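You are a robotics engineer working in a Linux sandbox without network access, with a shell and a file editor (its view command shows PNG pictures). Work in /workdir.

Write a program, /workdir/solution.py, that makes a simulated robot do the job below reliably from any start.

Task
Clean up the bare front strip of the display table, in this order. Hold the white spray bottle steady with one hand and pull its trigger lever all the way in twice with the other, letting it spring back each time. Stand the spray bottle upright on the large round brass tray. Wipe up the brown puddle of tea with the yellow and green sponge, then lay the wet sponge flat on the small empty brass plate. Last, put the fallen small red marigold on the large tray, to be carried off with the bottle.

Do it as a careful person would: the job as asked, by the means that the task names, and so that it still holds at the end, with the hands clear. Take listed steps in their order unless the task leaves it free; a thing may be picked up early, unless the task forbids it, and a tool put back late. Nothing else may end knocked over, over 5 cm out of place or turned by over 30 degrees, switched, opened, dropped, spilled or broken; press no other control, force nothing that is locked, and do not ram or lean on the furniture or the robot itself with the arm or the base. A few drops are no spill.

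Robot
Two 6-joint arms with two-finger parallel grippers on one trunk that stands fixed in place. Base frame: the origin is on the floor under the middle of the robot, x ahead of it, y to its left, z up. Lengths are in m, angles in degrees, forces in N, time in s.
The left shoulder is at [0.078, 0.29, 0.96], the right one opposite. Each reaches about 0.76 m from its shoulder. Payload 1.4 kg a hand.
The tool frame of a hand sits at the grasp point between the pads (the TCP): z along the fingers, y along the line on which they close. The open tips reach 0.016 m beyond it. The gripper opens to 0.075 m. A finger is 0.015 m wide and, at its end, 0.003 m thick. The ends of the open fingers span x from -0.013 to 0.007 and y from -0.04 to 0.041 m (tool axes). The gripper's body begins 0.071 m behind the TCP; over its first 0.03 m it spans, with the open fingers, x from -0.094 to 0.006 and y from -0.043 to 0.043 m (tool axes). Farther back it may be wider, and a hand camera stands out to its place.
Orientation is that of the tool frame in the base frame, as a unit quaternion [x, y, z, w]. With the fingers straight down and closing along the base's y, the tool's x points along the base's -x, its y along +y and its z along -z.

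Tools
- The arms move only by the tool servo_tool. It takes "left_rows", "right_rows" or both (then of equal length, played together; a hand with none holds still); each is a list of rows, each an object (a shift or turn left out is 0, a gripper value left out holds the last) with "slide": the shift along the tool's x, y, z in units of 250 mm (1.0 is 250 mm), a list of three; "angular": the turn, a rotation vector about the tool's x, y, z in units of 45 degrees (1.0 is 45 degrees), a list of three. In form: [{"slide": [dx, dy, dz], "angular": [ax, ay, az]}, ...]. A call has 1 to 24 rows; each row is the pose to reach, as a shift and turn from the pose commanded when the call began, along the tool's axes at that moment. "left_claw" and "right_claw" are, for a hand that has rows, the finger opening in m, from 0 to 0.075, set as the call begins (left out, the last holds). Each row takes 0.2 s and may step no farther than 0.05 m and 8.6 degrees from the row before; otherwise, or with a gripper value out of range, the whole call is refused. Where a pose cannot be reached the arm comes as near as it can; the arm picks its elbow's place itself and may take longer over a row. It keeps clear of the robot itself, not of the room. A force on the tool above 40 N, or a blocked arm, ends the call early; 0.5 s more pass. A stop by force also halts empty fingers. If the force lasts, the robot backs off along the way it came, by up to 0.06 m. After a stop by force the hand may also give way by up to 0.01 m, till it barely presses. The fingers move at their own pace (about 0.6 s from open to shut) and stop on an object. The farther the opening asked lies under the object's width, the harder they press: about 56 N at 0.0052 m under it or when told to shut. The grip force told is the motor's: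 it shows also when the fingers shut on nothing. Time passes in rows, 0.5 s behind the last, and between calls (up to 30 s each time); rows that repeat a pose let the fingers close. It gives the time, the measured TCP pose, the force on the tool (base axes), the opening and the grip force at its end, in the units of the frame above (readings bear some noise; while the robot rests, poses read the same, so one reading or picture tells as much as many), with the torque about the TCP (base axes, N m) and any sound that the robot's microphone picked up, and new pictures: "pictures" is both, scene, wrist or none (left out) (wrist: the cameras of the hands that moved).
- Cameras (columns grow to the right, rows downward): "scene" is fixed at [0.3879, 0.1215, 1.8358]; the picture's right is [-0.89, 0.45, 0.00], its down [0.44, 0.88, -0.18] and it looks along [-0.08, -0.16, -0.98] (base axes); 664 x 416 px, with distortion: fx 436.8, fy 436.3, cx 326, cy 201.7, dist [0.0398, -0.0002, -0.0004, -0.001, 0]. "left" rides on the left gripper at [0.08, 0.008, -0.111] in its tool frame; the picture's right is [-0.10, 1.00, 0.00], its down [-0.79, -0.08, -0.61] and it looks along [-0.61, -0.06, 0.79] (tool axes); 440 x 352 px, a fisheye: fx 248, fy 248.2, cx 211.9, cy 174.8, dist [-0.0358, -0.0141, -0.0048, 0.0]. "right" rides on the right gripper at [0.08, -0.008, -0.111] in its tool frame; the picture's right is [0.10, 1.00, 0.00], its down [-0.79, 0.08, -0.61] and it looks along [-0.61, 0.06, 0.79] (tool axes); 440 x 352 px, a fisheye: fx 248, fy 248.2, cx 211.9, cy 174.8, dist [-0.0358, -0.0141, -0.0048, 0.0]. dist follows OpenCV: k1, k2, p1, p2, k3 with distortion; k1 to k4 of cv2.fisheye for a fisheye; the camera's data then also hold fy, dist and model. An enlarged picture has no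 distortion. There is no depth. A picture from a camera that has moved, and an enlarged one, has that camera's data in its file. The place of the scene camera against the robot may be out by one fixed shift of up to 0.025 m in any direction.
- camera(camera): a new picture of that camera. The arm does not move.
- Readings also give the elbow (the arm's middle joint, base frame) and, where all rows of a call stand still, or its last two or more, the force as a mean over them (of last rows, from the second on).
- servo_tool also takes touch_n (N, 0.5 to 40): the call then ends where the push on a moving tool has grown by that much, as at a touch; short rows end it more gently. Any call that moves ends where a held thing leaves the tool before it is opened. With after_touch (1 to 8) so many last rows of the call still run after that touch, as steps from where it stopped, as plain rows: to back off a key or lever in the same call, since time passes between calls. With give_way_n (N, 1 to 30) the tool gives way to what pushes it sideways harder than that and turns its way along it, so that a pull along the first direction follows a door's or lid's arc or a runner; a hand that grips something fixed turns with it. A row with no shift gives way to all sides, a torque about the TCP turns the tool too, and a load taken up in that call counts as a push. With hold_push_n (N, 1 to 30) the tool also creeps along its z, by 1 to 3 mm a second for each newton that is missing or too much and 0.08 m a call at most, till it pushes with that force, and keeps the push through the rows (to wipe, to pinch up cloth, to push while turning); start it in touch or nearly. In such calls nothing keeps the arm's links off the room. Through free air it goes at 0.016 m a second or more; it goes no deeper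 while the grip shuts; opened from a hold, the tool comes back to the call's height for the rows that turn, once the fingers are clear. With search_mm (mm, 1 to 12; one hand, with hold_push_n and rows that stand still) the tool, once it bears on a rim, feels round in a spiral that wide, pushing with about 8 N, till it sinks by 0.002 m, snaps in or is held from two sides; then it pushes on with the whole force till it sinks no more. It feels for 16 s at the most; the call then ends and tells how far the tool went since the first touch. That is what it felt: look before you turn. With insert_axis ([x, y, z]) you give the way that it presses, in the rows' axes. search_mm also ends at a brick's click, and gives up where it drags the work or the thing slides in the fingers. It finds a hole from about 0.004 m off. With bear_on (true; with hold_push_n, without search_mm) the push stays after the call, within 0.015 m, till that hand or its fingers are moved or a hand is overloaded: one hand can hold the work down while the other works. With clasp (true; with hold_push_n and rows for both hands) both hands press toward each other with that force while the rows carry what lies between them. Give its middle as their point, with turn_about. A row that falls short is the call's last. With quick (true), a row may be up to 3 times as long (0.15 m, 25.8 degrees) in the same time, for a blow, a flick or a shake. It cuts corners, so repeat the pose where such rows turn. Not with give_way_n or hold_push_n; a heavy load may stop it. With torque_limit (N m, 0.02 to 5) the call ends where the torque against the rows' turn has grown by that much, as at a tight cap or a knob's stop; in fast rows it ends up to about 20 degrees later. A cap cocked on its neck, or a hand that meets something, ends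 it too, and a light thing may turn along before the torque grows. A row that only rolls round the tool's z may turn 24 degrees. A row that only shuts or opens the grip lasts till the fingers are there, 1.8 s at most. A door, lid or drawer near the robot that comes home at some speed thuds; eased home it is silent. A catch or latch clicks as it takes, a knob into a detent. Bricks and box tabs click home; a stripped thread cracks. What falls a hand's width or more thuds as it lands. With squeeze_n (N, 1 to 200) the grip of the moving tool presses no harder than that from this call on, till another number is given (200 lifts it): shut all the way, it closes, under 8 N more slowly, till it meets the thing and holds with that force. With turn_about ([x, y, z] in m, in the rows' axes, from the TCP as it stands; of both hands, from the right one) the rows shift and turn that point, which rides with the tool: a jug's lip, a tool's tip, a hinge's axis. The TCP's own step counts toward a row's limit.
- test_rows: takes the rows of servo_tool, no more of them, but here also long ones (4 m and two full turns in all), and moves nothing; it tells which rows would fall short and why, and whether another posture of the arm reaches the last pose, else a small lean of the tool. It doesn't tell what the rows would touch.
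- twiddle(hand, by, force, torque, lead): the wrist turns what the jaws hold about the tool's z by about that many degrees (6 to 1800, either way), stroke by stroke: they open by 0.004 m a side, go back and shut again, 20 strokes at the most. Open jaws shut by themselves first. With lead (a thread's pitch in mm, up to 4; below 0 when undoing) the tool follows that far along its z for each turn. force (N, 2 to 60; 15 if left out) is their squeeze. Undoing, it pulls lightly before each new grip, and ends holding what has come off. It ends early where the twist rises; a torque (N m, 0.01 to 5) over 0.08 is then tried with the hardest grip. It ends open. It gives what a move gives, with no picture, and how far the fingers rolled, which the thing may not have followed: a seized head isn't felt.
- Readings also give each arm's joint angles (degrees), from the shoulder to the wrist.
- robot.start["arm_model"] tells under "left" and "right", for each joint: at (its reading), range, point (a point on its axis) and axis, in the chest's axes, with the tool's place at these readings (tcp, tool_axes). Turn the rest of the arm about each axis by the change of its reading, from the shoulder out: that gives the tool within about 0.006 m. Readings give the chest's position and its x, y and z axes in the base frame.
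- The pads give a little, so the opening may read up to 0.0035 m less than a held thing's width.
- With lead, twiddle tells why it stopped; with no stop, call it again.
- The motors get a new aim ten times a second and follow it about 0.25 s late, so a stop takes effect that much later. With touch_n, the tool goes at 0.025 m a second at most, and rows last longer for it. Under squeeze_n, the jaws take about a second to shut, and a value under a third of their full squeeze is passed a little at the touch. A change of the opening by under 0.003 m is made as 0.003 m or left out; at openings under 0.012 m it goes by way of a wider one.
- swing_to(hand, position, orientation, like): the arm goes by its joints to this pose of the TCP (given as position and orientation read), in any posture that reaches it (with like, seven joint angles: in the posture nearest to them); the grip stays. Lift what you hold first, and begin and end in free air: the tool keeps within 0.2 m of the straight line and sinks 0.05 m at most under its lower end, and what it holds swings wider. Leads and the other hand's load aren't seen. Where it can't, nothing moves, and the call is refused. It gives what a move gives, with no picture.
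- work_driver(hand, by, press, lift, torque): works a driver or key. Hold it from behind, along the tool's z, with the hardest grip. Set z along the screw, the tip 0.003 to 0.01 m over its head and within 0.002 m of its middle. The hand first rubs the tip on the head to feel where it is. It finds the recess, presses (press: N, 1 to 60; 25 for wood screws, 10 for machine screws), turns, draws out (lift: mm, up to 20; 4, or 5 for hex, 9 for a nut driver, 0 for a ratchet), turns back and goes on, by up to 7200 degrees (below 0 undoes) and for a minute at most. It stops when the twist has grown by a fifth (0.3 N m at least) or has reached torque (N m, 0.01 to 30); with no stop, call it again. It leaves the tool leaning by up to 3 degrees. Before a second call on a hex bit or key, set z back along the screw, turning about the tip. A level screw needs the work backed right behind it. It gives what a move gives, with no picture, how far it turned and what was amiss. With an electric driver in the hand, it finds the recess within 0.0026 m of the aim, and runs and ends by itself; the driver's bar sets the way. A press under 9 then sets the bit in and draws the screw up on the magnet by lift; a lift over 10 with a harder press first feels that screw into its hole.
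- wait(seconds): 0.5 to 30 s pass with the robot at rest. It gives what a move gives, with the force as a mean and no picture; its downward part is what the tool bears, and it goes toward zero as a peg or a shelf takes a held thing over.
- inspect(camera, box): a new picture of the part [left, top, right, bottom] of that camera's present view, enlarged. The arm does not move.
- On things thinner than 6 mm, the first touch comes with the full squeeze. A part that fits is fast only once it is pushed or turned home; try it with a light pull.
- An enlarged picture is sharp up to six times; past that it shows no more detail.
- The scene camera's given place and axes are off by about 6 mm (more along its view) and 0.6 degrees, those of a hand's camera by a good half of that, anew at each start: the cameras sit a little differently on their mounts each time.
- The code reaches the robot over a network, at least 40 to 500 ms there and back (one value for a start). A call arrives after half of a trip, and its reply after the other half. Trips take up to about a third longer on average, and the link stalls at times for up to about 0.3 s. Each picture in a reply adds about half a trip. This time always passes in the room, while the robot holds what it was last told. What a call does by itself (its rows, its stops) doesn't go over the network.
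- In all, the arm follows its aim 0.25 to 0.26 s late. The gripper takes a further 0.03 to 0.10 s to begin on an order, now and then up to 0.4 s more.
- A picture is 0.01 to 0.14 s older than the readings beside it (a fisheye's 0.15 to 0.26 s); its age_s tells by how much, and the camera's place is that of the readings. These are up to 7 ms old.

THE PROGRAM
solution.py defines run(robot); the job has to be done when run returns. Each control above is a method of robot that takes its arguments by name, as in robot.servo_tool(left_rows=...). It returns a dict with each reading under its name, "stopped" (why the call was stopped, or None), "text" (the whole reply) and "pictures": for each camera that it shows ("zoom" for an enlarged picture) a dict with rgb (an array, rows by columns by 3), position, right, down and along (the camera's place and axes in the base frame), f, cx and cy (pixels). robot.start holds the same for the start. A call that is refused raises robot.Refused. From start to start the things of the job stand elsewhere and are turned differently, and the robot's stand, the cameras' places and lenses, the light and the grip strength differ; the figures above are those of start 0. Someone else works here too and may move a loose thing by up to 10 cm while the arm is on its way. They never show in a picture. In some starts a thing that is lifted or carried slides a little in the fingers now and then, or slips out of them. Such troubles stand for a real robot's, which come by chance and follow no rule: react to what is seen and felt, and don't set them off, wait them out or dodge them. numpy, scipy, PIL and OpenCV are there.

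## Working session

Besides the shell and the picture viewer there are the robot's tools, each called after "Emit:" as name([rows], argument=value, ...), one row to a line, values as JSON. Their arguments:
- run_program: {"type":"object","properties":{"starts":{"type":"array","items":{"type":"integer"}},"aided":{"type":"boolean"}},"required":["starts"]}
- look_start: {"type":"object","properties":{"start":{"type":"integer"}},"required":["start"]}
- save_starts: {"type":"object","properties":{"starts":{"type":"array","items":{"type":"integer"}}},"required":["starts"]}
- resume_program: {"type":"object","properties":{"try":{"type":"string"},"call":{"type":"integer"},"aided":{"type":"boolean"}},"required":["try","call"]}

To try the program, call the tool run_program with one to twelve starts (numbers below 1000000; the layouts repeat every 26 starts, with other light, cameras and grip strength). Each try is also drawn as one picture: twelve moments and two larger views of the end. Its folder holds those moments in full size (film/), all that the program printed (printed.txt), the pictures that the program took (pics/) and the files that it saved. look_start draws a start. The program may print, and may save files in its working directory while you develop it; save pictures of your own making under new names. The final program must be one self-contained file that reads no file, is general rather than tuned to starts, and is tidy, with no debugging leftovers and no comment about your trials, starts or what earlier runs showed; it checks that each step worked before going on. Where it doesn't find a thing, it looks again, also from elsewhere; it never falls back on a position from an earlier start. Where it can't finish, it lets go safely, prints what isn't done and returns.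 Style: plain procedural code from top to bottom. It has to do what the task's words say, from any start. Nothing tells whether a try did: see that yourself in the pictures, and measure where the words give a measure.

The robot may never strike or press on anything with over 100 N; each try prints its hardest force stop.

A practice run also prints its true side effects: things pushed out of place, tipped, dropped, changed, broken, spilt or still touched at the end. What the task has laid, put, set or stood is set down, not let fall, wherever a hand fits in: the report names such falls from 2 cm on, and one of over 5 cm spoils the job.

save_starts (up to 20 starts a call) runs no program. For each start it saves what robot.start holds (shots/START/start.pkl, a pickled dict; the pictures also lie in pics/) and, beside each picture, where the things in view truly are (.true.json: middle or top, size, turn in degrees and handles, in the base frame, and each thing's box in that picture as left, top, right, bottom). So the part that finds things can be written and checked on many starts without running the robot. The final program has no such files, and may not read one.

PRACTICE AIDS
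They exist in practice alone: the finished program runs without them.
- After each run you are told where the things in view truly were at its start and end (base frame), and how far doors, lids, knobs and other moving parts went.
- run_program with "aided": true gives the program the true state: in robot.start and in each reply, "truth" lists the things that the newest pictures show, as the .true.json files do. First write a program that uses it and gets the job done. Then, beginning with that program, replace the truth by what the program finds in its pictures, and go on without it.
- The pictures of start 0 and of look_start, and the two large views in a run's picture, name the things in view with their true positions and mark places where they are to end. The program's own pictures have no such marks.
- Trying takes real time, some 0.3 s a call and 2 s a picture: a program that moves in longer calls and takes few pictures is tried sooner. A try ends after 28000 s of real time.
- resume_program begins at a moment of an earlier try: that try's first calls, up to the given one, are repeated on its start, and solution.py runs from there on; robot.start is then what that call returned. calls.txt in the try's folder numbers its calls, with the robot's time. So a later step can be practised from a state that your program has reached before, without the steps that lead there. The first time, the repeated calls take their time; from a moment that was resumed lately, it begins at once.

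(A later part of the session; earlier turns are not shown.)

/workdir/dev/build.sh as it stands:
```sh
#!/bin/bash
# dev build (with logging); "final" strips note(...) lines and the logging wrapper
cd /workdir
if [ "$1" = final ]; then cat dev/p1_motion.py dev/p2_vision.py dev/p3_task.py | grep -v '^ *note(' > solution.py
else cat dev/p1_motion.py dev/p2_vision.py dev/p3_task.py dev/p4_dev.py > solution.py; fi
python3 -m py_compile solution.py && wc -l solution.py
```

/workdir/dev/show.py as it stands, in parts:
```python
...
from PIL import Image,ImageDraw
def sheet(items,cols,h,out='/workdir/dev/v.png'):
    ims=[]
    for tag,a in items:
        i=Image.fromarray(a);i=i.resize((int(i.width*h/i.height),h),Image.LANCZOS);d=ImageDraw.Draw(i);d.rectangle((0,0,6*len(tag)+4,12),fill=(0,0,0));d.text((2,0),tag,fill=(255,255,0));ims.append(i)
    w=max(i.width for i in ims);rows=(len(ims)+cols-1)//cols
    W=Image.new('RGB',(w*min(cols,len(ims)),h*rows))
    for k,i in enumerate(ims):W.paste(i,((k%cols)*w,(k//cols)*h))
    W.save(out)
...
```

Emit:
run_program(starts=[2001,2002,2003,2004,2005,2006,2007,2008,2009,2010,2011,2012])

```text
start 2001: the program ran to its end; ended at 274 s after 180 calls; force stops 0; side effects: none; picture: runs/056_start2001/film.png
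truly, at the start (base frame, m): spray bottle middle [0.578, -0.109, 0.885], turned -160.0 degrees; spray bottle trigger middle [0.613, -0.097, 0.975], turned to -0.0 degrees (shut 0.0, open 20.0); large brass tray middle [0.475, 0.253, 0.76], turned -65.0 degrees; sponge middle [0.406, -0.076, 0.766]; empty brass plate middle [0.553, -0.313, 0.758], turned 35.0 degrees; red marigold middle [0.563, 0.007, 0.762], turned 142.0 degrees
truly, at the end (base frame, m): spray bottle middle [0.483, 0.274, 0.889], turned 144.0 degrees; large brass tray middle [0.475, 0.253, 0.76], turned -65.0 degrees; sponge middle [0.558, -0.315, 0.77]; empty brass plate middle [0.553, -0.313, 0.758], turned 35.0 degrees; red marigold middle [0.445, 0.179, 0.766], turned -140.0 degrees
truly, parts that move: spray bottle trigger turns from 0 (shut) to 20 (open) degrees: -0 at the start, -0 to 20 on the way, -0 at the end; swing switch turns from 0 (shut) to 24 (open) degrees: -0 at the start, -0 to -0 on the way, -0 at the end; umbrella switch turns from 0 (shut) to 24 (open) degrees: -0 at the start, -0 to -0 on the way, -0 at the end; canopy tassel turns from -60 (shut) to 60 (open) degrees: 0 at the start, 0 to 0 on the way, 0 at the end; rose-frocked doll rider turns from -70 (shut) to 70 (open) degrees: -0 at the start, -0 to -0 on the way, -0 at the end; blue-frocked doll rider turns from -70 (shut) to 70 (open) degrees: -0 at the start, -0 to -0 on the way, -0 at the end; umbrella ride canopy turns from 0 (shut) to 360 (open) degrees: -0 at the start, -0 to -0 on the way, -0 at the end; floral-frocked doll rider turns from -70 (shut) to 70 (open) degrees: -0 at the start, -0 to -0 on the way, -0 at the end
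The whole job is done.

start 2002: the program ran to its end; ended at 259 s after 197 calls; force stops 0; side effects: none; picture: runs/056_start2002/film.png
truly, at the start (base frame, m): spray bottle middle [0.498, -0.168, 0.885], turned -98.0 degrees; spray bottle trigger middle [0.503, -0.131, 0.975], turned to -0.0 degrees (shut 0.0, open 20.0); large brass tray middle [0.441, 0.246, 0.76], turned 166.0 degrees; sponge middle [0.392, -0.143, 0.766]; empty brass plate middle [0.41, -0.361, 0.758], turned -59.0 degrees; red marigold middle [0.413, 0.058, 0.762], turned -113.0 degrees
truly, at the end (base frame, m): spray bottle middle [0.442, 0.249, 0.889], turned -39.0 degrees; large brass tray middle [0.441, 0.246, 0.76], turned 166.0 degrees; sponge middle [0.411, -0.363, 0.77]; empty brass plate middle [0.41, -0.361, 0.758], turned -59.0 degrees; red marigold middle [0.387, 0.182, 0.766], turned -58.0 degrees
truly, parts that move: spray bottle trigger turns from 0 (shut) to 20 (open) degrees: -0 at the start, -0 to 20 on the way, -0 at the end; blue-frocked doll rider turns from -70 (shut) to 70 (open) degrees: -0 at the start, -0 to -0 on the way, -0 at the end; rose-frocked doll rider turns from -70 (shut) to 70 (open) degrees: -0 at the start, -0 to -0 on the way, -0 at the end; umbrella ride canopy turns from 0 (shut) to 360 (open) degrees: -0 at the start, -0 to -0 on the way, -0 at the end; canopy tassel turns from -60 (shut) to 60 (open) degrees: 0 at the start, 0 to 0 on the way, 0 at the end; canopy tassel turns from -60 (shut) to 60 (open) degrees: 0 at the start, 0 to 0 on the way, 0 at the end; canopy tassel turns from -60 (shut) to 60 (open) degrees: 0 at the start, 0 to 0 on the way, 0 at the end; swing switch turns from 0 (shut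) to 24 (open) degrees: -0 at the start, -0 to -0 on the way, -0 at the end
The whole job is done.

start 2003: the program ran to its end; ended at 198 s after 159 calls; force stops 0; side effects: none; picture: runs/056_start2003/film.png
truly, at the start (base frame, m): spray bottle middle [0.516, -0.032, 0.885], turned 122.0 degrees; spray bottle trigger middle [0.536, -0.063, 0.975], turned to -0.0 degrees (shut 0.0, open 20.0); large brass tray middle [0.445, 0.386, 0.76], turned -81.0 degrees; sponge middle [0.38, -0.042, 0.766]; empty brass plate middle [0.477, -0.212, 0.758], turned 128.0 degrees; red marigold middle [0.513, 0.09, 0.762], turned -176.0 degrees; carousel switch middle [0.674, -0.429, 0.802], turned to -0.0 degrees (shut 0.0, open 24.0); umbrella switch middle [0.674, -0.382, 0.802], turned to -0.0 degrees (shut 0.0, open 24.0); lights switch middle [0.675, -0.476, 0.802], turned to 24.0 degrees (shut 0.0, open 24.0); swing switch middle [0.674, -0.335, 0.802], turned to -0.0 degrees (shut 0.0, open 24.0); yellow sari doll middle [0.666, 0.051, 0.841], turned 90.0 degrees
truly, at the end (base frame, m): spray bottle middle [0.443, 0.384, 0.889], turned 165.0 degrees; spray bottle trigger middle [0.478, 0.374, 0.979], turned to -0.0 degrees (shut 0.0, open 20.0); large brass tray middle [0.445, 0.386, 0.76], turned -81.0 degrees; sponge middle [0.483, -0.21, 0.77]; empty brass plate middle [0.477, -0.212, 0.758], turned 128.0 degrees; red marigold middle [0.42, 0.307, 0.766], turned -84.0 degrees
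truly, parts that move: spray bottle trigger turns from 0 (shut) to 20 (open) degrees: -0 at the start, -0 to 20 on the way, -0 at the end; carousel switch turns from 0 (shut) to 24 (open) degrees: -0 at the start, -0 to -0 on the way, -0 at the end; umbrella switch turns from 0 (shut) to 24 (open) degrees: -0 at the start, -0 to -0 on the way, -0 at the end; lights switch turns from 0 (shut) to 24 (open) degrees: 24 at the start, 24 to 24 on the way, 24 at the end; swing switch turns from 0 (shut) to 24 (open) degrees: -0 at the start, -0 to -0 on the way, -0 at the end; blue-frocked doll rider turns from -70 (shut) to 70 (open) degrees: -0 at the start, -0 to -0 on the way, -0 at the end; rose-frocked doll rider turns from -70 (shut) to 70 (open) degrees: -0 at the start, -0 to -0 on the way, -0 at the end; umbrella ride canopy turns from 0 (shut) to 360 (open) degrees: -0 at the start, -0 to -0 on the way, -0 at the end
The whole job is done.

start 2004: the program ran to its end; ended at 284 s after 215 calls; force stops 0; side effects: none; picture: runs/056_start2004/film.png
truly, at the start (base frame, m): spray bottle middle [0.563, -0.09, 0.885], turned -89.0 degrees; spray bottle trigger middle [0.563, -0.053, 0.975], turned to -0.0 degrees (shut 0.0, open 20.0); large brass tray middle [0.508, 0.255, 0.76], turned -93.0 degrees; sponge middle [0.462, -0.109, 0.766]; empty brass plate middle [0.453, -0.306, 0.758], turned -73.0 degrees; red marigold middle [0.546, 0.08, 0.762], turned -132.0 degrees; small potted plant middle [0.676, -0.164, 0.825], turned -90.0 degrees; yellow sari doll middle [0.695, 0.051, 0.841], turned 90.0 degrees
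truly, at the end (base frame, m): spray bottle middle [0.508, 0.265, 0.889], turned -33.0 degrees; spray bottle trigger middle [0.478, 0.285, 0.979], turned to -0.0 degrees (shut 0.0, open 20.0); large brass tray middle [0.508, 0.255, 0.76], turned -93.0 degrees; sponge middle [0.455, -0.306, 0.77]; empty brass plate middle [0.453, -0.306, 0.758], turned -73.0 degrees; red marigold middle [0.473, 0.182, 0.766], turned -27.0 degrees
truly, parts that move: spray bottle trigger turns from 0 (shut) to 20 (open) degrees: -0 at the start, -0 to 20 on the way, -0 at the end; rose-frocked doll rider turns from -70 (shut) to 70 (open) degrees: -0 at the start, -0 to -0 on the way, -0 at the end; blue-frocked doll rider turns from -70 (shut) to 70 (open) degrees: -0 at the start, -0 to -0 on the way, -0 at the end; umbrella ride canopy turns from 0 (shut) to 360 (open) degrees: -0 at the start, -0 to -0 on the way, -0 at the end; canopy tassel turns from -60 (shut) to 60 (open) degrees: 0 at the start, 0 to 0 on the way, 0 at the end; canopy tassel turns from -60 (shut) to 60 (open) degrees: 0 at the start, 0 to 0 on the way, 0 at the end; swing switch turns from 0 (shut) to 24 (open) degrees: -0 at the start, -0 to -0 on the way, -0 at the end; blonde doll's right arm turns from 0 (shut) to 130 (open) degrees: 61.5 at the start, 61.5 to 61.5 on the way, 61.5 at the end
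The whole job is done.

start 2005: the program ran to its end; ended at 211 s after 154 calls; force stops 0; side effects: none; picture: runs/056_start2005/film.png
truly, at the start (base frame, m): spray bottle middle [0.518, -0.091, 0.885], turned 104.0 degrees; spray bottle trigger middle [0.526, -0.126, 0.975], turned to -0.0 degrees (shut 0.0, open 20.0); large brass tray middle [0.416, 0.31, 0.76], turned -125.0 degrees; sponge middle [0.339, -0.102, 0.766]; empty brass plate middle [0.415, -0.256, 0.758], turned -83.0 degrees; red marigold middle [0.503, 0.066, 0.762], turned -167.0 degrees; small potted plant middle [0.646, -0.214, 0.825], turned -90.0 degrees; yellow sari doll middle [0.665, 0.001, 0.841], turned 90.0 degrees; clay dancer figurine middle [0.641, 0.337, 0.823], turned 2.0 degrees
truly, at the end (base frame, m): spray bottle middle [0.411, 0.304, 0.889], turned 153.0 degrees; large brass tray middle [0.416, 0.31, 0.76], turned -125.0 degrees; sponge middle [0.418, -0.255, 0.77]; empty brass plate middle [0.415, -0.256, 0.758], turned -83.0 degrees; red marigold middle [0.375, 0.239, 0.766], turned -78.0 degrees
truly, parts that move: spray bottle trigger turns from 0 (shut) to 20 (open) degrees: -0 at the start, -0 to 20 on the way, -0 at the end; canopy tassel turns from -60 (shut) to 60 (open) degrees: 0 at the start, 0 to 0 on the way, 0 at the end; canopy tassel turns from -60 (shut) to 60 (open) degrees: 0 at the start, 0 to 0 on the way, 0 at the end; blue-frocked doll rider turns from -70 (shut) to 70 (open) degrees: -0 at the start, -0 to -0 on the way, -0 at the end; rose-frocked doll rider turns from -70 (shut) to 70 (open) degrees: -0 at the start, -0 to -0 on the way, -0 at the end; umbrella ride canopy turns from 0 (shut) to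 360 (open) degrees: -0 at the start, -0 to -0 on the way, -0 at the end; swing switch turns from 0 (shut) to 24 (open) degrees: -0 at the start, -0 to -0 on the way, -0 at the end; umbrella switch turns from 0 (shut) to 24 (open) degrees: -0 at the start, -0 to -0 on the way, -0 at the end
The whole job is done.

start 2006: the program ran to its end; ended at 322 s after 184 calls; force stops 0; side effects: none; picture: runs/056_start2006/film.png
truly, at the start (base frame, m): spray bottle middle [0.55, -0.138, 0.885], turned -90.0 degrees; spray bottle trigger middle [0.55, -0.101, 0.975], turned to -0.0 degrees (shut 0.0, open 20.0); large brass tray middle [0.464, 0.232, 0.76], turned 72.0 degrees; sponge middle [0.425, -0.141, 0.766]; empty brass plate middle [0.434, -0.304, 0.758], turned -110.0 degrees; red marigold middle [0.579, 0.015, 0.762], turned 11.0 degrees
truly, at the end (base frame, m): spray bottle middle [0.479, 0.244, 0.889], turned 141.0 degrees; spray bottle trigger middle [0.507, 0.221, 0.979], turned to -0.0 degrees (shut 0.0, open 20.0); large brass tray middle [0.464, 0.232, 0.76], turned 72.0 degrees; sponge middle [0.435, -0.302, 0.77]; empty brass plate middle [0.434, -0.304, 0.758], turned -110.0 degrees; red marigold middle [0.427, 0.169, 0.766], turned 89.0 degrees
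truly, parts that move: spray bottle trigger turns from 0 (shut) to 20 (open) degrees: -0 at the start, -0 to 20 on the way, -0 at the end; swing switch turns from 0 (shut) to 24 (open) degrees: -0 at the start, -0 to -0 on the way, -0 at the end; umbrella switch turns from 0 (shut) to 24 (open) degrees: -0 at the start, -0 to -0 on the way, -0 at the end; carousel switch turns from 0 (shut) to 24 (open) degrees: -0 at the start, -0 to -0 on the way, -0 at the end; lights switch turns from 0 (shut) to 24 (open) degrees: 24 at the start, 24 to 24 on the way, 24 at the end; blonde doll's right arm turns from 0 (shut) to 130 (open) degrees: 61.5 at the start, 61.5 to 61.5 on the way, 61.5 at the end; rose-frocked doll rider turns from -70 (shut) to 70 (open) degrees: -0 at the start, -0 to -0 on the way, -0 at the end; blue-frocked doll rider turns from -70 (shut) to 70 (open) degrees: -0 at the start, -0 to -0 on the way, -0 at the end
The whole job is done.

start 2007: the program ran to its end; ended at 383 s after 242 calls; force stops 3, the hardest at 40 N; side effects: none; picture: runs/056_start2007/film.png
truly, at the start (base frame, m): spray bottle middle [0.525, -0.03, 0.885], turned -78.0 degrees; spray bottle trigger middle [0.518, 0.006, 0.975], turned to -0.0 degrees (shut 0.0, open 20.0); large brass tray middle [0.464, 0.348, 0.76], turned 98.0 degrees; sponge middle [0.344, -0.047, 0.766]; empty brass plate middle [0.472, -0.207, 0.758], turned -112.0 degrees; red marigold middle [0.498, 0.08, 0.762], turned 121.0 degrees; carousel switch middle [0.674, -0.429, 0.802], turned to -0.0 degrees (shut 0.0, open 24.0); umbrella switch middle [0.674, -0.382, 0.802], turned to -0.0 degrees (shut 0.0, open 24.0); yellow sari doll middle [0.662, 0.051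, 0.841], turned 90.0 degrees; lights switch middle [0.675, -0.476, 0.802], turned to 24.0 degrees (shut 0.0, open 24.0); swing switch middle [0.674, -0.335, 0.802], turned to -0.0 degrees (shut 0.0, open 24.0)
truly, at the end (base frame, m): spray bottle middle [0.459, 0.356, 0.889], turned -23.0 degrees; spray bottle trigger middle [0.426, 0.37, 0.979], turned to -0.0 degrees (shut 0.0, open 20.0); large brass tray middle [0.464, 0.348, 0.76], turned 98.0 degrees; sponge middle [0.479, -0.207, 0.77]; empty brass plate middle [0.472, -0.207, 0.758], turned -112.0 degrees; red marigold middle [0.436, 0.268, 0.766], turned -129.0 degrees
truly, parts that move: spray bottle trigger turns from 0 (shut) to 20 (open) degrees: -0 at the start, -0 to 20 on the way, -0 at the end; carousel switch turns from 0 (shut) to 24 (open) degrees: -0 at the start, -0 to -0 on the way, -0 at the end; umbrella switch turns from 0 (shut) to 24 (open) degrees: -0 at the start, -0 to -0 on the way, -0 at the end; lights switch turns from 0 (shut) to 24 (open) degrees: 24 at the start, 24 to 24 on the way, 24 at the end; swing switch turns from 0 (shut) to 24 (open) degrees: -0 at the start, -0 to -0 on the way, -0 at the end; blue-frocked doll rider turns from -70 (shut) to 70 (open) degrees: -0 at the start, -0 to -0 on the way, -0 at the end; rose-frocked doll rider turns from -70 (shut) to 70 (open) degrees: -0 at the start, -0 to -0 on the way, -0 at the end; umbrella ride canopy turns from 0 (shut) to 360 (open) degrees: -0 at the start, -0 to -0 on the way, -0 at the end
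The whole job is done.

start 2008: the program ran to its end; ended at 380 s after 259 calls; force stops 3, the hardest at 40 N; side effects: none; picture: runs/056_start2008/film.png
truly, at the start (base frame, m): spray bottle middle [0.473, -0.026, 0.885], turned 29.0 degrees; spray bottle trigger middle [0.441, -0.044, 0.975], turned to -0.0 degrees (shut 0.0, open 20.0); large brass tray middle [0.415, 0.302, 0.76], turned -3.0 degrees; sponge middle [0.355, -0.05, 0.766]; empty brass plate middle [0.416, -0.277, 0.758], turned 169.0 degrees; red marigold middle [0.466, 0.141, 0.762], turned -131.0 degrees; yellow sari doll middle [0.642, 0.018, 0.841], turned 90.0 degrees; clay dancer figurine middle [0.591, 0.387, 0.823], turned 2.0 degrees; small potted plant middle [0.623, -0.197, 0.825], turned -90.0 degrees
truly, at the end (base frame, m): spray bottle middle [0.42, 0.315, 0.889], turned -30.0 degrees; spray bottle trigger middle [0.389, 0.334, 0.979], turned to -0.0 degrees (shut 0.0, open 20.0); large brass tray middle [0.415, 0.302, 0.76], turned -3.0 degrees; sponge middle [0.421, -0.277, 0.77]; empty brass plate middle [0.416, -0.277, 0.758], turned 169.0 degrees; red marigold middle [0.393, 0.229, 0.766], turned -54.0 degrees
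truly, parts that move: spray bottle trigger turns from 0 (shut) to 20 (open) degrees: -0 at the start, -0 to 20 on the way, -0 at the end; swing switch turns from 0 (shut) to 24 (open) degrees: -0 at the start, -0 to -0 on the way, -0 at the end; canopy tassel turns from -60 (shut) to 60 (open) degrees: 0 at the start, 0 to 0 on the way, -0 at the end; rose-frocked doll rider turns from -70 (shut) to 70 (open) degrees: -0 at the start, -0 to -0 on the way, -0 at the end; umbrella switch turns from 0 (shut) to 24 (open) degrees: -0 at the start, -0 to -0 on the way, -0 at the end; canopy tassel turns from -60 (shut) to 60 (open) degrees: 0 at the start, 0 to 0 on the way, 0 at the end; blue-frocked doll rider turns from -70 (shut) to 70 (open) degrees: -0 at the start, -0 to -0 on the way, -0 at the end; canopy tassel turns from -60 (shut) to 60 (open) degrees: 0 at the start, 0 to 0 on the way, 0 at the end
The whole job is done.

start 2009: the program ran to its end; ended at 212 s after 161 calls; force stops 0; side effects: none; picture: runs/056_start2009/film.png
truly, at the start (base frame, m): spray bottle middle [0.585, -0.014, 0.885], turned -160.0 degrees; spray bottle trigger middle [0.62, -0.002, 0.975], turned to -0.0 degrees (shut 0.0, open 20.0); large brass tray middle [0.489, 0.353, 0.76], turned -178.0 degrees; sponge middle [0.402, -0.05, 0.766]; empty brass plate middle [0.494, -0.235, 0.758], turned -177.0 degrees; red marigold middle [0.591, 0.116, 0.762], turned -50.0 degrees
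truly, at the end (base frame, m): spray bottle middle [0.498, 0.368, 0.889], turned 159.0 degrees; spray bottle trigger middle [0.533, 0.354, 0.979], turned to -0.0 degrees (shut 0.0, open 20.0); large brass tray middle [0.493, 0.352, 0.76], turned -176.0 degrees; sponge middle [0.5, -0.232, 0.77]; empty brass plate middle [0.494, -0.235, 0.758], turned -177.0 degrees; red marigold middle [0.467, 0.287, 0.766], turned 45.0 degrees
truly, parts that move: spray bottle trigger turns from 0 (shut) to 20 (open) degrees: -0 at the start, -0 to 20 on the way, -0 at the end; swing switch turns from 0 (shut) to 24 (open) degrees: -0 at the start, -0 to -0 on the way, -0 at the end; canopy tassel turns from -60 (shut) to 60 (open) degrees: 0 at the start, 0 to 0 on the way, 0 at the end; rose-frocked doll rider turns from -70 (shut) to 70 (open) degrees: -0 at the start, -0 to -0 on the way, -0 at the end; blue-frocked doll rider turns from -70 (shut) to 70 (open) degrees: -0 at the start, -0 to -0 on the way, -0 at the end; canopy tassel turns from -60 (shut) to 60 (open) degrees: 0 at the start, 0 to 0 on the way, 0 at the end; umbrella switch turns from 0 (shut) to 24 (open) degrees: -0 at the start, -0 to -0 on the way, -0 at the end; canopy tassel turns from -60 (shut) to 60 (open) degrees: 0 at the start, 0 to 0 on the way, 0 at the end
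The whole job is done.

start 2010: the program ran to its end; ended at 212 s after 163 calls; force stops 0; side effects: none; picture: runs/056_start2010/film.png
truly, at the start (base frame, m): spray bottle middle [0.491, -0.059, 0.885], turned -162.0 degrees; spray bottle trigger middle [0.526, -0.048, 0.975], turned to -0.0 degrees (shut 0.0, open 20.0); large brass tray middle [0.472, 0.261, 0.76], turned -86.0 degrees; sponge middle [0.344, -0.056, 0.766]; empty brass plate middle [0.368, -0.281, 0.758], turned 166.0 degrees; red marigold middle [0.552, 0.07, 0.762], turned -179.0 degrees; yellow sari doll middle [0.648, 0.051, 0.841], turned 90.0 degrees
truly, at the end (base frame, m): spray bottle middle [0.502, 0.291, 0.889], turned 145.0 degrees; spray bottle trigger middle [0.532, 0.27, 0.979], turned to -0.0 degrees (shut 0.0, open 20.0); large brass tray middle [0.472, 0.261, 0.76], turned -86.0 degrees; sponge middle [0.371, -0.282, 0.77]; empty brass plate middle [0.368, -0.281, 0.758], turned 166.0 degrees; red marigold middle [0.453, 0.201, 0.766], turned -113.0 degrees
truly, parts that move: spray bottle trigger turns from 0 (shut) to 20 (open) degrees: -0 at the start, -0 to 20 on the way, -0 at the end; swing switch turns from 0 (shut) to 24 (open) degrees: -0 at the start, -0 to -0 on the way, -0 at the end; umbrella switch turns from 0 (shut) to 24 (open) degrees: -0 at the start, -0 to -0 on the way, -0 at the end; canopy tassel turns from -60 (shut) to 60 (open) degrees: 0 at the start, 0 to 0 on the way, 0 at the end; rose-frocked doll rider turns from -70 (shut) to 70 (open) degrees: -0 at the start, -0 to -0 on the way, -0 at the end; blue-frocked doll rider turns from -70 (shut) to 70 (open) degrees: -0 at the start, -0 to -0 on the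 way, -0 at the end; blonde doll's right arm turns from 0 (shut) to 130 (open) degrees: 61.5 at the start, 61.5 to 61.5 on the way, 61.5 at the end; umbrella ride canopy turns from 0 (shut) to 360 (open) degrees: -0 at the start, -0 to -0 on the way, -0 at the end
The whole job is done.

start 2011: the program ran to its end; ended at 268 s after 203 calls; force stops 0; side effects: none; picture: runs/056_start2011/film.png
truly, at the start (base frame, m): spray bottle middle [0.625, -0.103, 0.885], turned 27.0 degrees; spray bottle trigger middle [0.592, -0.12, 0.975], turned to -0.0 degrees (shut 0.0, open 20.0); large brass tray middle [0.507, 0.299, 0.76], turned 114.0 degrees; sponge middle [0.47, -0.1, 0.766]; empty brass plate middle [0.584, -0.272, 0.758], turned 13.0 degrees; red marigold middle [0.628, 0.009, 0.762], turned 48.0 degrees
truly, at the end (base frame, m): spray bottle middle [0.515, 0.324, 0.889], turned -31.0 degrees; spray bottle trigger middle [0.483, 0.343, 0.979], turned to -0.0 degrees (shut 0.0, open 20.0); large brass tray middle [0.507, 0.299, 0.76], turned 114.0 degrees; sponge middle [0.587, -0.275, 0.77]; empty brass plate middle [0.584, -0.272, 0.758], turned 13.0 degrees; red marigold middle [0.48, 0.228, 0.766], turned 130.0 degrees
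truly, parts that move: spray bottle trigger turns from 0 (shut) to 20 (open) degrees: -0 at the start, -0 to 20 on the way, -0 at the end; swing switch turns from 0 (shut) to 24 (open) degrees: -0 at the start, -0 to -0 on the way, -0 at the end; umbrella switch turns from 0 (shut) to 24 (open) degrees: -0 at the start, -0 to -0 on the way, -0 at the end; carousel switch turns from 0 (shut) to 24 (open) degrees: -0 at the start, -0 to -0 on the way, -0 at the end; canopy tassel turns from -60 (shut) to 60 (open) degrees: 0 at the start, 0 to 0 on the way, 0 at the end; canopy tassel turns from -60 (shut) to 60 (open) degrees: 0 at the start, 0 to 0 on the way, 0 at the end; rose-frocked doll rider turns from -70 (shut) to 70 (open) degrees: -0 at the start, -0 to -0 on the way, -0 at the end; blue-frocked doll rider turns from -70 (shut) to 70 (open) degrees: -0 at the start, -0 to -0 on the way, -0 at the end
The whole job is done.

start 2012: the program ran to its end; ended at 300 s after 222 calls; force stops 0; side effects: none; picture: runs/056_start2012/film.png
truly, at the start (base frame, m): spray bottle middle [0.544, -0.089, 0.885], turned -102.0 degrees; large brass tray middle [0.441, 0.253, 0.76], turned -80.0 degrees; sponge middle [0.409, -0.141, 0.766]; empty brass plate middle [0.376, -0.321, 0.758], turned -46.0 degrees; red marigold middle [0.507, 0.014, 0.762], turned 130.0 degrees; small potted plant middle [0.673, -0.233, 0.825], turned -90.0 degrees
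truly, at the end (base frame, m): spray bottle middle [0.469, 0.248, 0.889], turned 143.0 degrees; large brass tray middle [0.445, 0.252, 0.76], turned -79.0 degrees; sponge middle [0.378, -0.321, 0.77]; empty brass plate middle [0.376, -0.321, 0.758], turned -46.0 degrees; red marigold middle [0.394, 0.192, 0.766], turned -151.0 degrees
truly, parts that move: spray bottle trigger turns from 0 (shut) to 20 (open) degrees: -0 at the start, -0 to 20 on the way, -0 at the end; swing switch turns from 0 (shut) to 24 (open) degrees: -0 at the start, -0 to -0 on the way, -0 at the end; umbrella switch turns from 0 (shut) to 24 (open) degrees: -0 at the start, -0 to -0 on the way, -0 at the end; carousel switch turns from 0 (shut) to 24 (open) degrees: -0 at the start, -0 to -0 on the way, -0 at the end; rose-frocked doll rider turns from -70 (shut) to 70 (open) degrees: -0 at the start, -0 to -0 on the way, -0 at the end; blonde doll's left arm turns from 0 (shut) to 130 (open) degrees: 6 at the start, 6 to 6 on the way, 6 at the end; blonde doll's right arm turns from 0 (shut) to 130 (open) degrees: 61.5 at the start, 61.5 to 61.5 on the way, 61.5 at the end; lights switch turns from 0 (shut) to 24 (open) degrees: 24 at the start, 24 to 24 on the way, 24 at the end
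The whole job is done.
```

```bash
cd /workdir && ls runs/056_start2007 runs/056_start2007/film; ls runs/056_start2007/pics | wc -l; grep -n -i 'stop\|force' runs/056_start2007/calls.txt | head -20; echo; grep -n -i 'stop\|force' runs/056_start2008/calls.txt | head; head -30 runs/056_start2007/calls.txt; cat dev/pics.py
```

```text
runs/056_start2007:
calls.txt
film
film.png
pics
printed.txt
solution.py

runs/056_start2007/film:
00_0s.png
01_49s.png
02_114s.png
03_182s.png
04_203s.png
05_256s.png
06_295s.png
07_369s.png
08_373s.png
09_377s.png
10_380s.png
11_383s.png
208

1 5.4 s servo_tool
2 5.8 s camera
3 7.5 s servo_tool
4 7.9 s camera
5 9.9 s servo_tool
6 13.8 s servo_tool
7 14.2 s camera
8 15.9 s servo_tool
9 16.3 s camera
10 18.4 s servo_tool
11 18.7 s camera
12 19.3 s camera
13 20.3 s camera
14 20.9 s inspect
15 22.9 s camera
16 28.7 s servo_tool
17 29.1 s camera
18 30.0 s camera
19 30.6 s inspect
20 32.6 s camera
21 33.2 s inspect
22 35.5 s servo_tool
23 35.8 s camera
24 36.3 s inspect
25 38.8 s servo_tool
26 39.9 s servo_tool
27 41.0 s servo_tool
28 42.1 s servo_tool
29 44.6 s servo_tool
30 48.7 s servo_tool
# usage: pics.py COLS H run:regex[:max] ...
exec(open('/workdir/dev/h.py').read())
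items=[]
for a in sys.argv[3:]:
    r,pat,*m=a.split(':')
    L=[d for d in load(r) if re.search(pat,d['tag'])][:int(m[0]) if m else 99]
    items+=[(r[9:]+' '+d['tag'],asview(d)['rgb']) for d in L]
sheet(items,int(sys.argv[1]),int(sys.argv[2]))
```

View /workdir/runs/056_start2007/film.png

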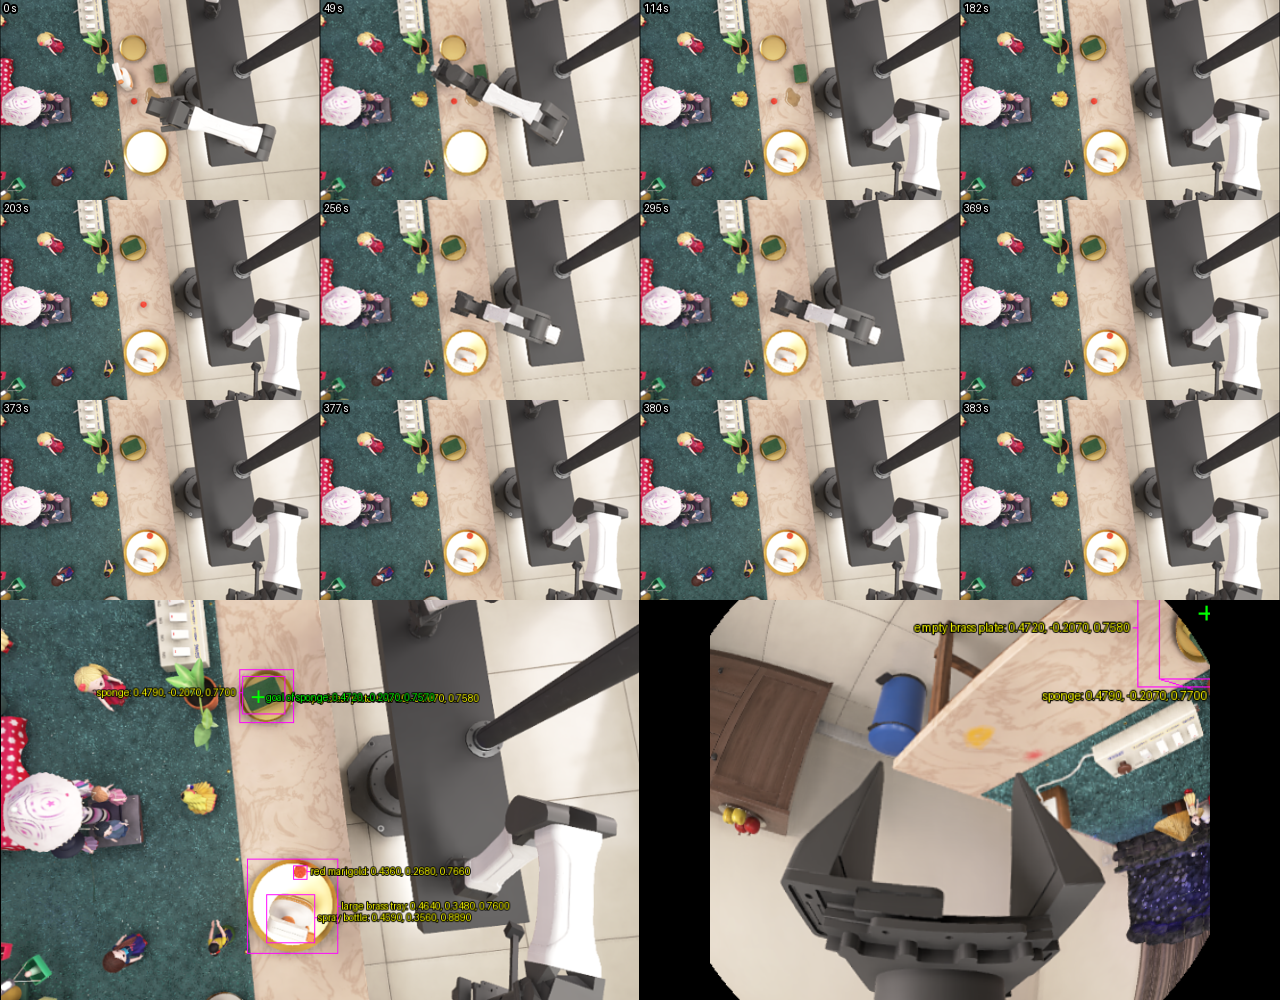

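```bash
cd /workdir && cat > dev/ends.py <<'E'
# usage: ends.py RUN : first and last film frame of each try, the strip only
import sys,glob,cv2,numpy as np
rows=[]
for d in sorted(glob.glob(f'/workdir/runs/{sys.argv[1]}_start*')):
    f=sorted(glob.glob(d+'/film/*.png'))
    a,b=cv2.imread(f[0]),cv2.imread(f[-1])
    h,w=b.shape[:2]
    t=np.hstack([cv2.resize(x,(int(w*300/h),300),interpolation=cv2.INTER_AREA) for x in (b,)])
    cv2.putText(t,d.split('start')[-1],(5,20),0,0.7,(0,0,255),2)
    rows.append(t)
while len(rows)%3: rows.append(rows[0]*0)
cv2.imwrite('/workdir/dev/v.png',np.vstack([np.hstack(rows[i:i+3]) for i in range(0,len(rows),3)]))
E
python3 dev/ends.py 056; cat runs/056_start2007/printed.txt; sed -n 120,245p runs/056_start2007/calls.txt | awk '{printf "%s:%s:%s  ", $1,$2,substr($4,1,3)}'; echo; sed -n 1,260p runs/056_start2008/calls.txt | awk '{printf "%s:%s:%s  ", $1,$2,substr($4,1,3)}'
```

```text
The whole job is done.
120:202.0:cam  121:203.0:cam  122:203.5:ins  123:205.5:cam  124:211.5:ser  125:211.9:cam  126:214.3:ser  127:215.4:ser  128:215.8:cam  129:217.4:ser  130:218.7:ser  131:219.8:ser  132:220.9:ser  133:221.2:cam  134:222.8:ser  135:223.8:ser  136:224.9:ser  137:226.2:ser  138:227.7:ser  139:228.9:ser  140:230.2:ser  141:232.3:ser  142:233.7:ser  143:238.8:ser  144:239.2:cam  145:239.8:cam  146:240.8:cam  147:241.5:ins  148:243.4:cam  149:249.3:ser  150:249.7:cam  151:251.9:ser  152:253.0:ser  153:253.4:cam  154:255.0:ser  155:256.3:ser  156:257.4:ser  157:258.6:ser  158:258.9:cam  159:260.5:ser  160:261.6:ser  161:262.6:ser  162:263.8:ser  163:265.4:ser  164:266.4:ser  165:267.7:ser  166:269.6:ser  167:271.1:ser  168:276.2:ser  169:276.6:cam  170:277.2:cam  171:278.2:cam  172:278.7:ins  173:280.5:cam  174:286.4:ser  175:286.8:cam  176:289.0:ser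  177:290.1:ser  178:291.1:ser  179:291.5:cam  180:293.2:ser  181:294.2:ser  182:295.3:ser  183:296.6:ser  184:297.6:ser  185:298.0:cam  186:299.6:ser  187:300.7:ser  188:301.8:ser  189:303.1:ser  190:304.6:ser  191:305.6:ser  192:306.9:ser  193:308.8:ser  194:310.2:ser  195:315.4:ser  196:315.7:cam  197:316.3:cam  198:317.4:cam  199:317.9:ins  200:319.9:cam  201:325.8:ser  202:326.2:cam  203:328.4:ser  204:329.5:ser  205:330.7:ser  206:331.1:cam  207:332.9:ser  208:334.1:ser  209:335.4:ser  210:335.8:cam  211:337.3:ser  212:338.4:ser  213:339.5:ser  214:344.2:ser  215:345.6:ser  216:346.8:ser  217:351.1:ser  218:351.5:cam  219:353.4:ser  220:354.5:ser  221:356.3:ser  222:357.6:ser  223:358.9:ser  224:361.0:ser  225:362.8:ser  226:368.4:ser  227:368.7:cam  228:369.3:cam  229:370.3:cam  230:370.9:ins  231:372.8:cam  232:373.3:cam  233:374.4:cam  234:375.0:ins  235:376.9:cam  236:377.7:cam  237:378.4:cam  238:378.9:cam  239:379.6:cam  240:380.6:cam  241:381.1:ins  242:382.9:cam  
1:5.7:ser  2:5.9:cam  3:7.6:ser  4:7.8:cam  5:9.6:ser  6:15.2:ser  7:16.6:ser  8:16.8:cam  9:18.4:ser  10:18.6:cam  11:20.4:ser  12:20.6:cam  13:21.1:cam  14:21.9:cam  15:22.3:ins  16:24.1:cam  17:30.1:ser  18:32.6:ser  19:32.9:cam  20:33.9:cam  21:34.2:ins  22:36.1:cam  23:36.5:ins  24:38.4:ser  25:39.4:ser  26:40.4:ser  27:40.6:cam  28:41.0:ins  29:43.3:ser  30:44.3:ser  31:46.7:ser  32:51.5:ser  33:56.9:ser  34:57.2:cam  35:57.5:ins  36:59.8:ser  37:60.7:ser  38:61.0:cam  39:61.5:ins  40:63.0:ser  41:63.9:ser  42:64.9:ser  43:66.0:ser  44:66.3:cam  45:66.7:ins  46:68.4:ser  47:69.4:ser  48:70.4:ser  49:71.5:ser  50:74.1:ser  51:76.3:ser  52:76.5:cam  53:76.9:ins  54:79.8:ser  55:82.0:ser  56:82.3:cam  57:82.7:ins  58:84.8:ser  59:86.5:ser  60:91.5:ser  61:91.8:cam  62:97.6:ser  63:97.8:cam  64:102.4:ser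  65:105.0:ser  66:106.9:ser  67:110.5:ser  68:110.8:cam  69:111.5:cam  70:111.9:ins  71:113.4:cam  72:113.8:cam  73:114.3:cam  74:114.7:cam  75:115.1:cam  76:121.0:ser  77:122.2:ser  78:122.5:cam  79:124.4:ser  80:125.4:ser  81:125.6:cam  82:127.1:ser  83:128.1:ser  84:129.2:ser  85:130.4:ser  86:131.4:ser  87:131.7:cam  88:133.1:ser  89:136.2:ser  90:137.6:ser  91:138.6:ser  92:140.8:ser  93:141.7:ser  94:143.7:ser  95:149.2:ser  96:154.8:ser  97:155.8:ser  98:157.9:ser  99:162.3:ser  100:162.6:cam  101:163.0:ins  102:164.1:ser  103:164.4:cam  104:165.5:ser  105:165.8:cam  106:166.9:ser  107:168.3:ser  108:169.2:ser  109:170.4:ser  110:172.4:ser  111:174.2:ser  112:178.4:ser  113:178.7:cam  114:179.2:cam  115:179.6:cam  116:180.0:cam  117:180.8:cam  118:181.2:ins  119:182.8:cam  120:188.5:ser  121:188.8:cam  122:190.7:ser  123:191.6:ser  124:191.9:cam  125:193.3:ser  126:194.5:ser  127:195.7:ser  128:195.9:cam  129:197.3:ser  130:198.3:ser  131:199.2:ser  132:200.4:ser  133:201.8:ser  134:202.8:ser  135:203.9:ser  136:205.7:ser  137:207.1:ser  138:212.3:ser  139:212.6:cam  140:213.1:cam  141:214.0:cam  142:214.5:ins  143:216.3:cam  144:222.0:ser  145:222.3:cam  146:224.1:ser  147:225.1:ser  148:225.3:cam  149:226.8:ser  150:227.8:ser  151:228.9:ser  152:229.2:cam  153:230.5:ser  154:231.5:ser  155:232.4:ser  156:238.4:ser  157:239.8:ser  158:240.8:ser  159:242.0:ser  160:244.1:ser  161:245.5:ser  162:250.3:ser  163:250.6:cam  164:251.1:cam  165:252.0:cam  166:252.4:ins  167:254.3:cam  168:259.8:ser  169:260.1:cam  170:261.9:ser  171:262.9:ser  172:263.1:cam  173:264.6:ser  174:265.6:ser  175:266.9:ser  176:267.2:cam  177:268.5:ser  178:269.4:ser  179:270.4:ser  180:271.5:ser  181:272.9:ser  182:273.9:ser  183:275.1:ser  184:276.9:ser  185:278.2:ser  186:283.1:ser  187:283.3:cam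  188:283.8:cam  189:284.7:cam  190:285.1:ins  191:286.8:cam  192:292.6:ser  193:292.8:cam  194:294.7:ser  195:295.7:ser  196:295.9:cam  197:297.5:ser  198:298.4:ser  199:299.4:ser  200:300.6:ser  201:300.9:cam  202:302.2:ser  203:303.2:ser  204:304.2:ser  205:306.5:ser  206:307.9:ser  207:308.9:ser  208:310.0:ser  209:312.0:ser  210:313.4:ser  211:318.2:ser  212:318.5:cam  213:318.9:cam  214:319.7:cam  215:320.1:ins  216:321.8:cam  217:327.5:ser  218:327.8:cam  219:329.6:ser  220:330.9:ser  221:331.9:ser  222:332.1:cam  223:333.6:ser  224:334.6:ser  225:335.7:ser  226:336.0:cam  227:337.3:ser  228:338.3:ser  229:339.5:ser  230:344.0:ser  231:345.4:ser  232:346.4:ser  233:350.1:ser  234:350.3:cam  235:352.1:ser  236:353.0:ser  237:354.8:ser  238:356.0:ser  239:357.2:ser  240:359.1:ser  241:360.9:ser  242:366.5:ser  243:367.5:ser  244:367.8:cam  245:368.2:cam  246:369.1:cam  247:369.5:ins  248:371.4:cam  249:371.8:cam  250:372.7:cam  251:373.1:ins  252:375.1:cam  253:375.5:cam  254:376.0:cam  255:376.4:cam  256:376.8:cam  257:377.6:cam  258:378.1:ins  259:379.7:cam  
```

View /workdir/dev/v.png

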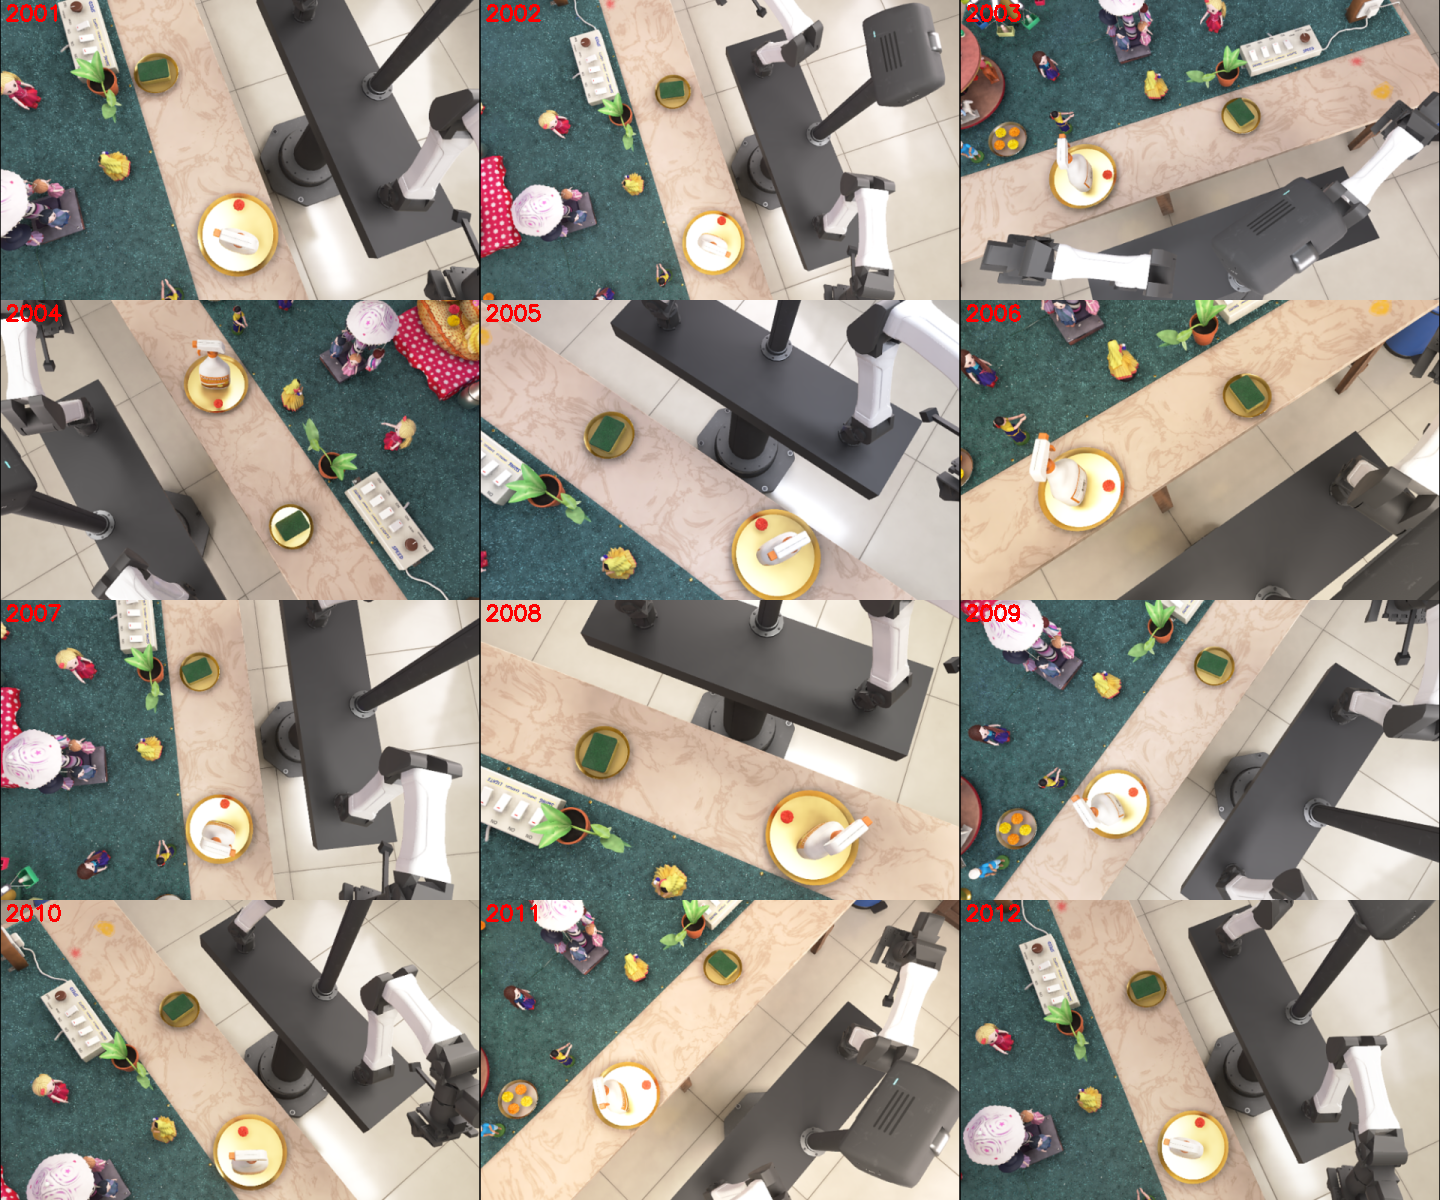

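```bash
cd /workdir && dev/build.sh
```

```text
1496 solution.py
```

Emit:
run_program(starts=[2007,2008], aided=true)

```text
start 2007: the program ran to its end; ended at 258 s after 167 calls; force stops 0; side effects: none; picture: runs/057_start2007/film.png
truly, at the start (base frame, m): spray bottle middle [0.525, -0.03, 0.885], turned -78.0 degrees; spray bottle trigger middle [0.518, 0.006, 0.975], turned to -0.0 degrees (shut 0.0, open 20.0); large brass tray middle [0.464, 0.348, 0.76], turned 98.0 degrees; sponge middle [0.344, -0.047, 0.766]; empty brass plate middle [0.472, -0.207, 0.758], turned -112.0 degrees; red marigold middle [0.498, 0.08, 0.762], turned 121.0 degrees; carousel switch middle [0.674, -0.429, 0.802], turned to -0.0 degrees (shut 0.0, open 24.0); umbrella switch middle [0.674, -0.382, 0.802], turned to -0.0 degrees (shut 0.0, open 24.0); yellow sari doll middle [0.662, 0.051, 0.841], turned 90.0 degrees; lights switch middle [0.675, -0.476, 0.802], turned to 24.0 degrees (shut 0.0, open 24.0); swing switch middle [0.674, -0.335, 0.802], turned to -0.0 degrees (shut 0.0, open 24.0)
truly, at the end (base frame, m): spray bottle middle [0.462, 0.357, 0.889], turned -23.0 degrees; spray bottle trigger middle [0.429, 0.371, 0.979], turned to -0.0 degrees (shut 0.0, open 20.0); large brass tray middle [0.464, 0.348, 0.76], turned 98.0 degrees; sponge middle [0.481, -0.207, 0.77]; empty brass plate middle [0.472, -0.207, 0.758], turned -112.0 degrees; red marigold middle [0.437, 0.273, 0.766], turned -144.0 degrees
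truly, parts that move: spray bottle trigger turns from 0 (shut) to 20 (open) degrees: -0 at the start, -0 to 20 on the way, -0 at the end; carousel switch turns from 0 (shut) to 24 (open) degrees: -0 at the start, -0 to -0 on the way, -0 at the end; umbrella switch turns from 0 (shut) to 24 (open) degrees: -0 at the start, -0 to -0 on the way, -0 at the end; lights switch turns from 0 (shut) to 24 (open) degrees: 24 at the start, 24 to 24 on the way, 24 at the end; swing switch turns from 0 (shut) to 24 (open) degrees: -0 at the start, -0 to -0 on the way, -0 at the end; blue-frocked doll rider turns from -70 (shut) to 70 (open) degrees: -0 at the start, -0 to -0 on the way, -0 at the end; rose-frocked doll rider turns from -70 (shut) to 70 (open) degrees: -0 at the start, -0 to -0 on the way, -0 at the end; umbrella ride canopy turns from 0 (shut) to 360 (open) degrees: -0 at the start, -0 to -0 on the way, -0 at the end
The whole job is done.

start 2008: the program ran to its end; ended at 247 s after 174 calls; force stops 0; side effects: none; picture: runs/057_start2008/film.png
truly, at the start (base frame, m): spray bottle middle [0.473, -0.026, 0.885], turned 29.0 degrees; spray bottle trigger middle [0.441, -0.044, 0.975], turned to -0.0 degrees (shut 0.0, open 20.0); large brass tray middle [0.415, 0.302, 0.76], turned -3.0 degrees; sponge middle [0.355, -0.05, 0.766]; empty brass plate middle [0.416, -0.277, 0.758], turned 169.0 degrees; red marigold middle [0.466, 0.141, 0.762], turned -131.0 degrees; yellow sari doll middle [0.642, 0.018, 0.841], turned 90.0 degrees; clay dancer figurine middle [0.591, 0.387, 0.823], turned 2.0 degrees; small potted plant middle [0.623, -0.197, 0.825], turned -90.0 degrees
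truly, at the end (base frame, m): spray bottle middle [0.42, 0.318, 0.889], turned -30.0 degrees; spray bottle trigger middle [0.389, 0.336, 0.979], turned to -0.0 degrees (shut 0.0, open 20.0); large brass tray middle [0.415, 0.302, 0.76], turned -3.0 degrees; sponge middle [0.423, -0.277, 0.77]; empty brass plate middle [0.416, -0.277, 0.758], turned 169.0 degrees; red marigold middle [0.389, 0.216, 0.766], turned -47.0 degrees
truly, parts that move: spray bottle trigger turns from 0 (shut) to 20 (open) degrees: -0 at the start, -0 to 20 on the way, -0 at the end; swing switch turns from 0 (shut) to 24 (open) degrees: -0 at the start, -0 to -0 on the way, -0 at the end; rose-frocked doll rider turns from -70 (shut) to 70 (open) degrees: -0 at the start, -0 to -0 on the way, -0 at the end; umbrella switch turns from 0 (shut) to 24 (open) degrees: -0 at the start, -0 to -0 on the way, -0 at the end; canopy tassel turns from -60 (shut) to 60 (open) degrees: 0 at the start, 0 to 0 on the way, -0 at the end; canopy tassel turns from -60 (shut) to 60 (open) degrees: 0 at the start, 0 to 0 on the way, 0 at the end; blue-frocked doll rider turns from -70 (shut) to 70 (open) degrees: -0 at the start, -0 to -0 on the way, -0 at the end; canopy tassel turns from -60 (shut) to 60 (open) degrees: 0 at the start, 0 to 0 on the way, 0 at the end
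The whole job is done.
```

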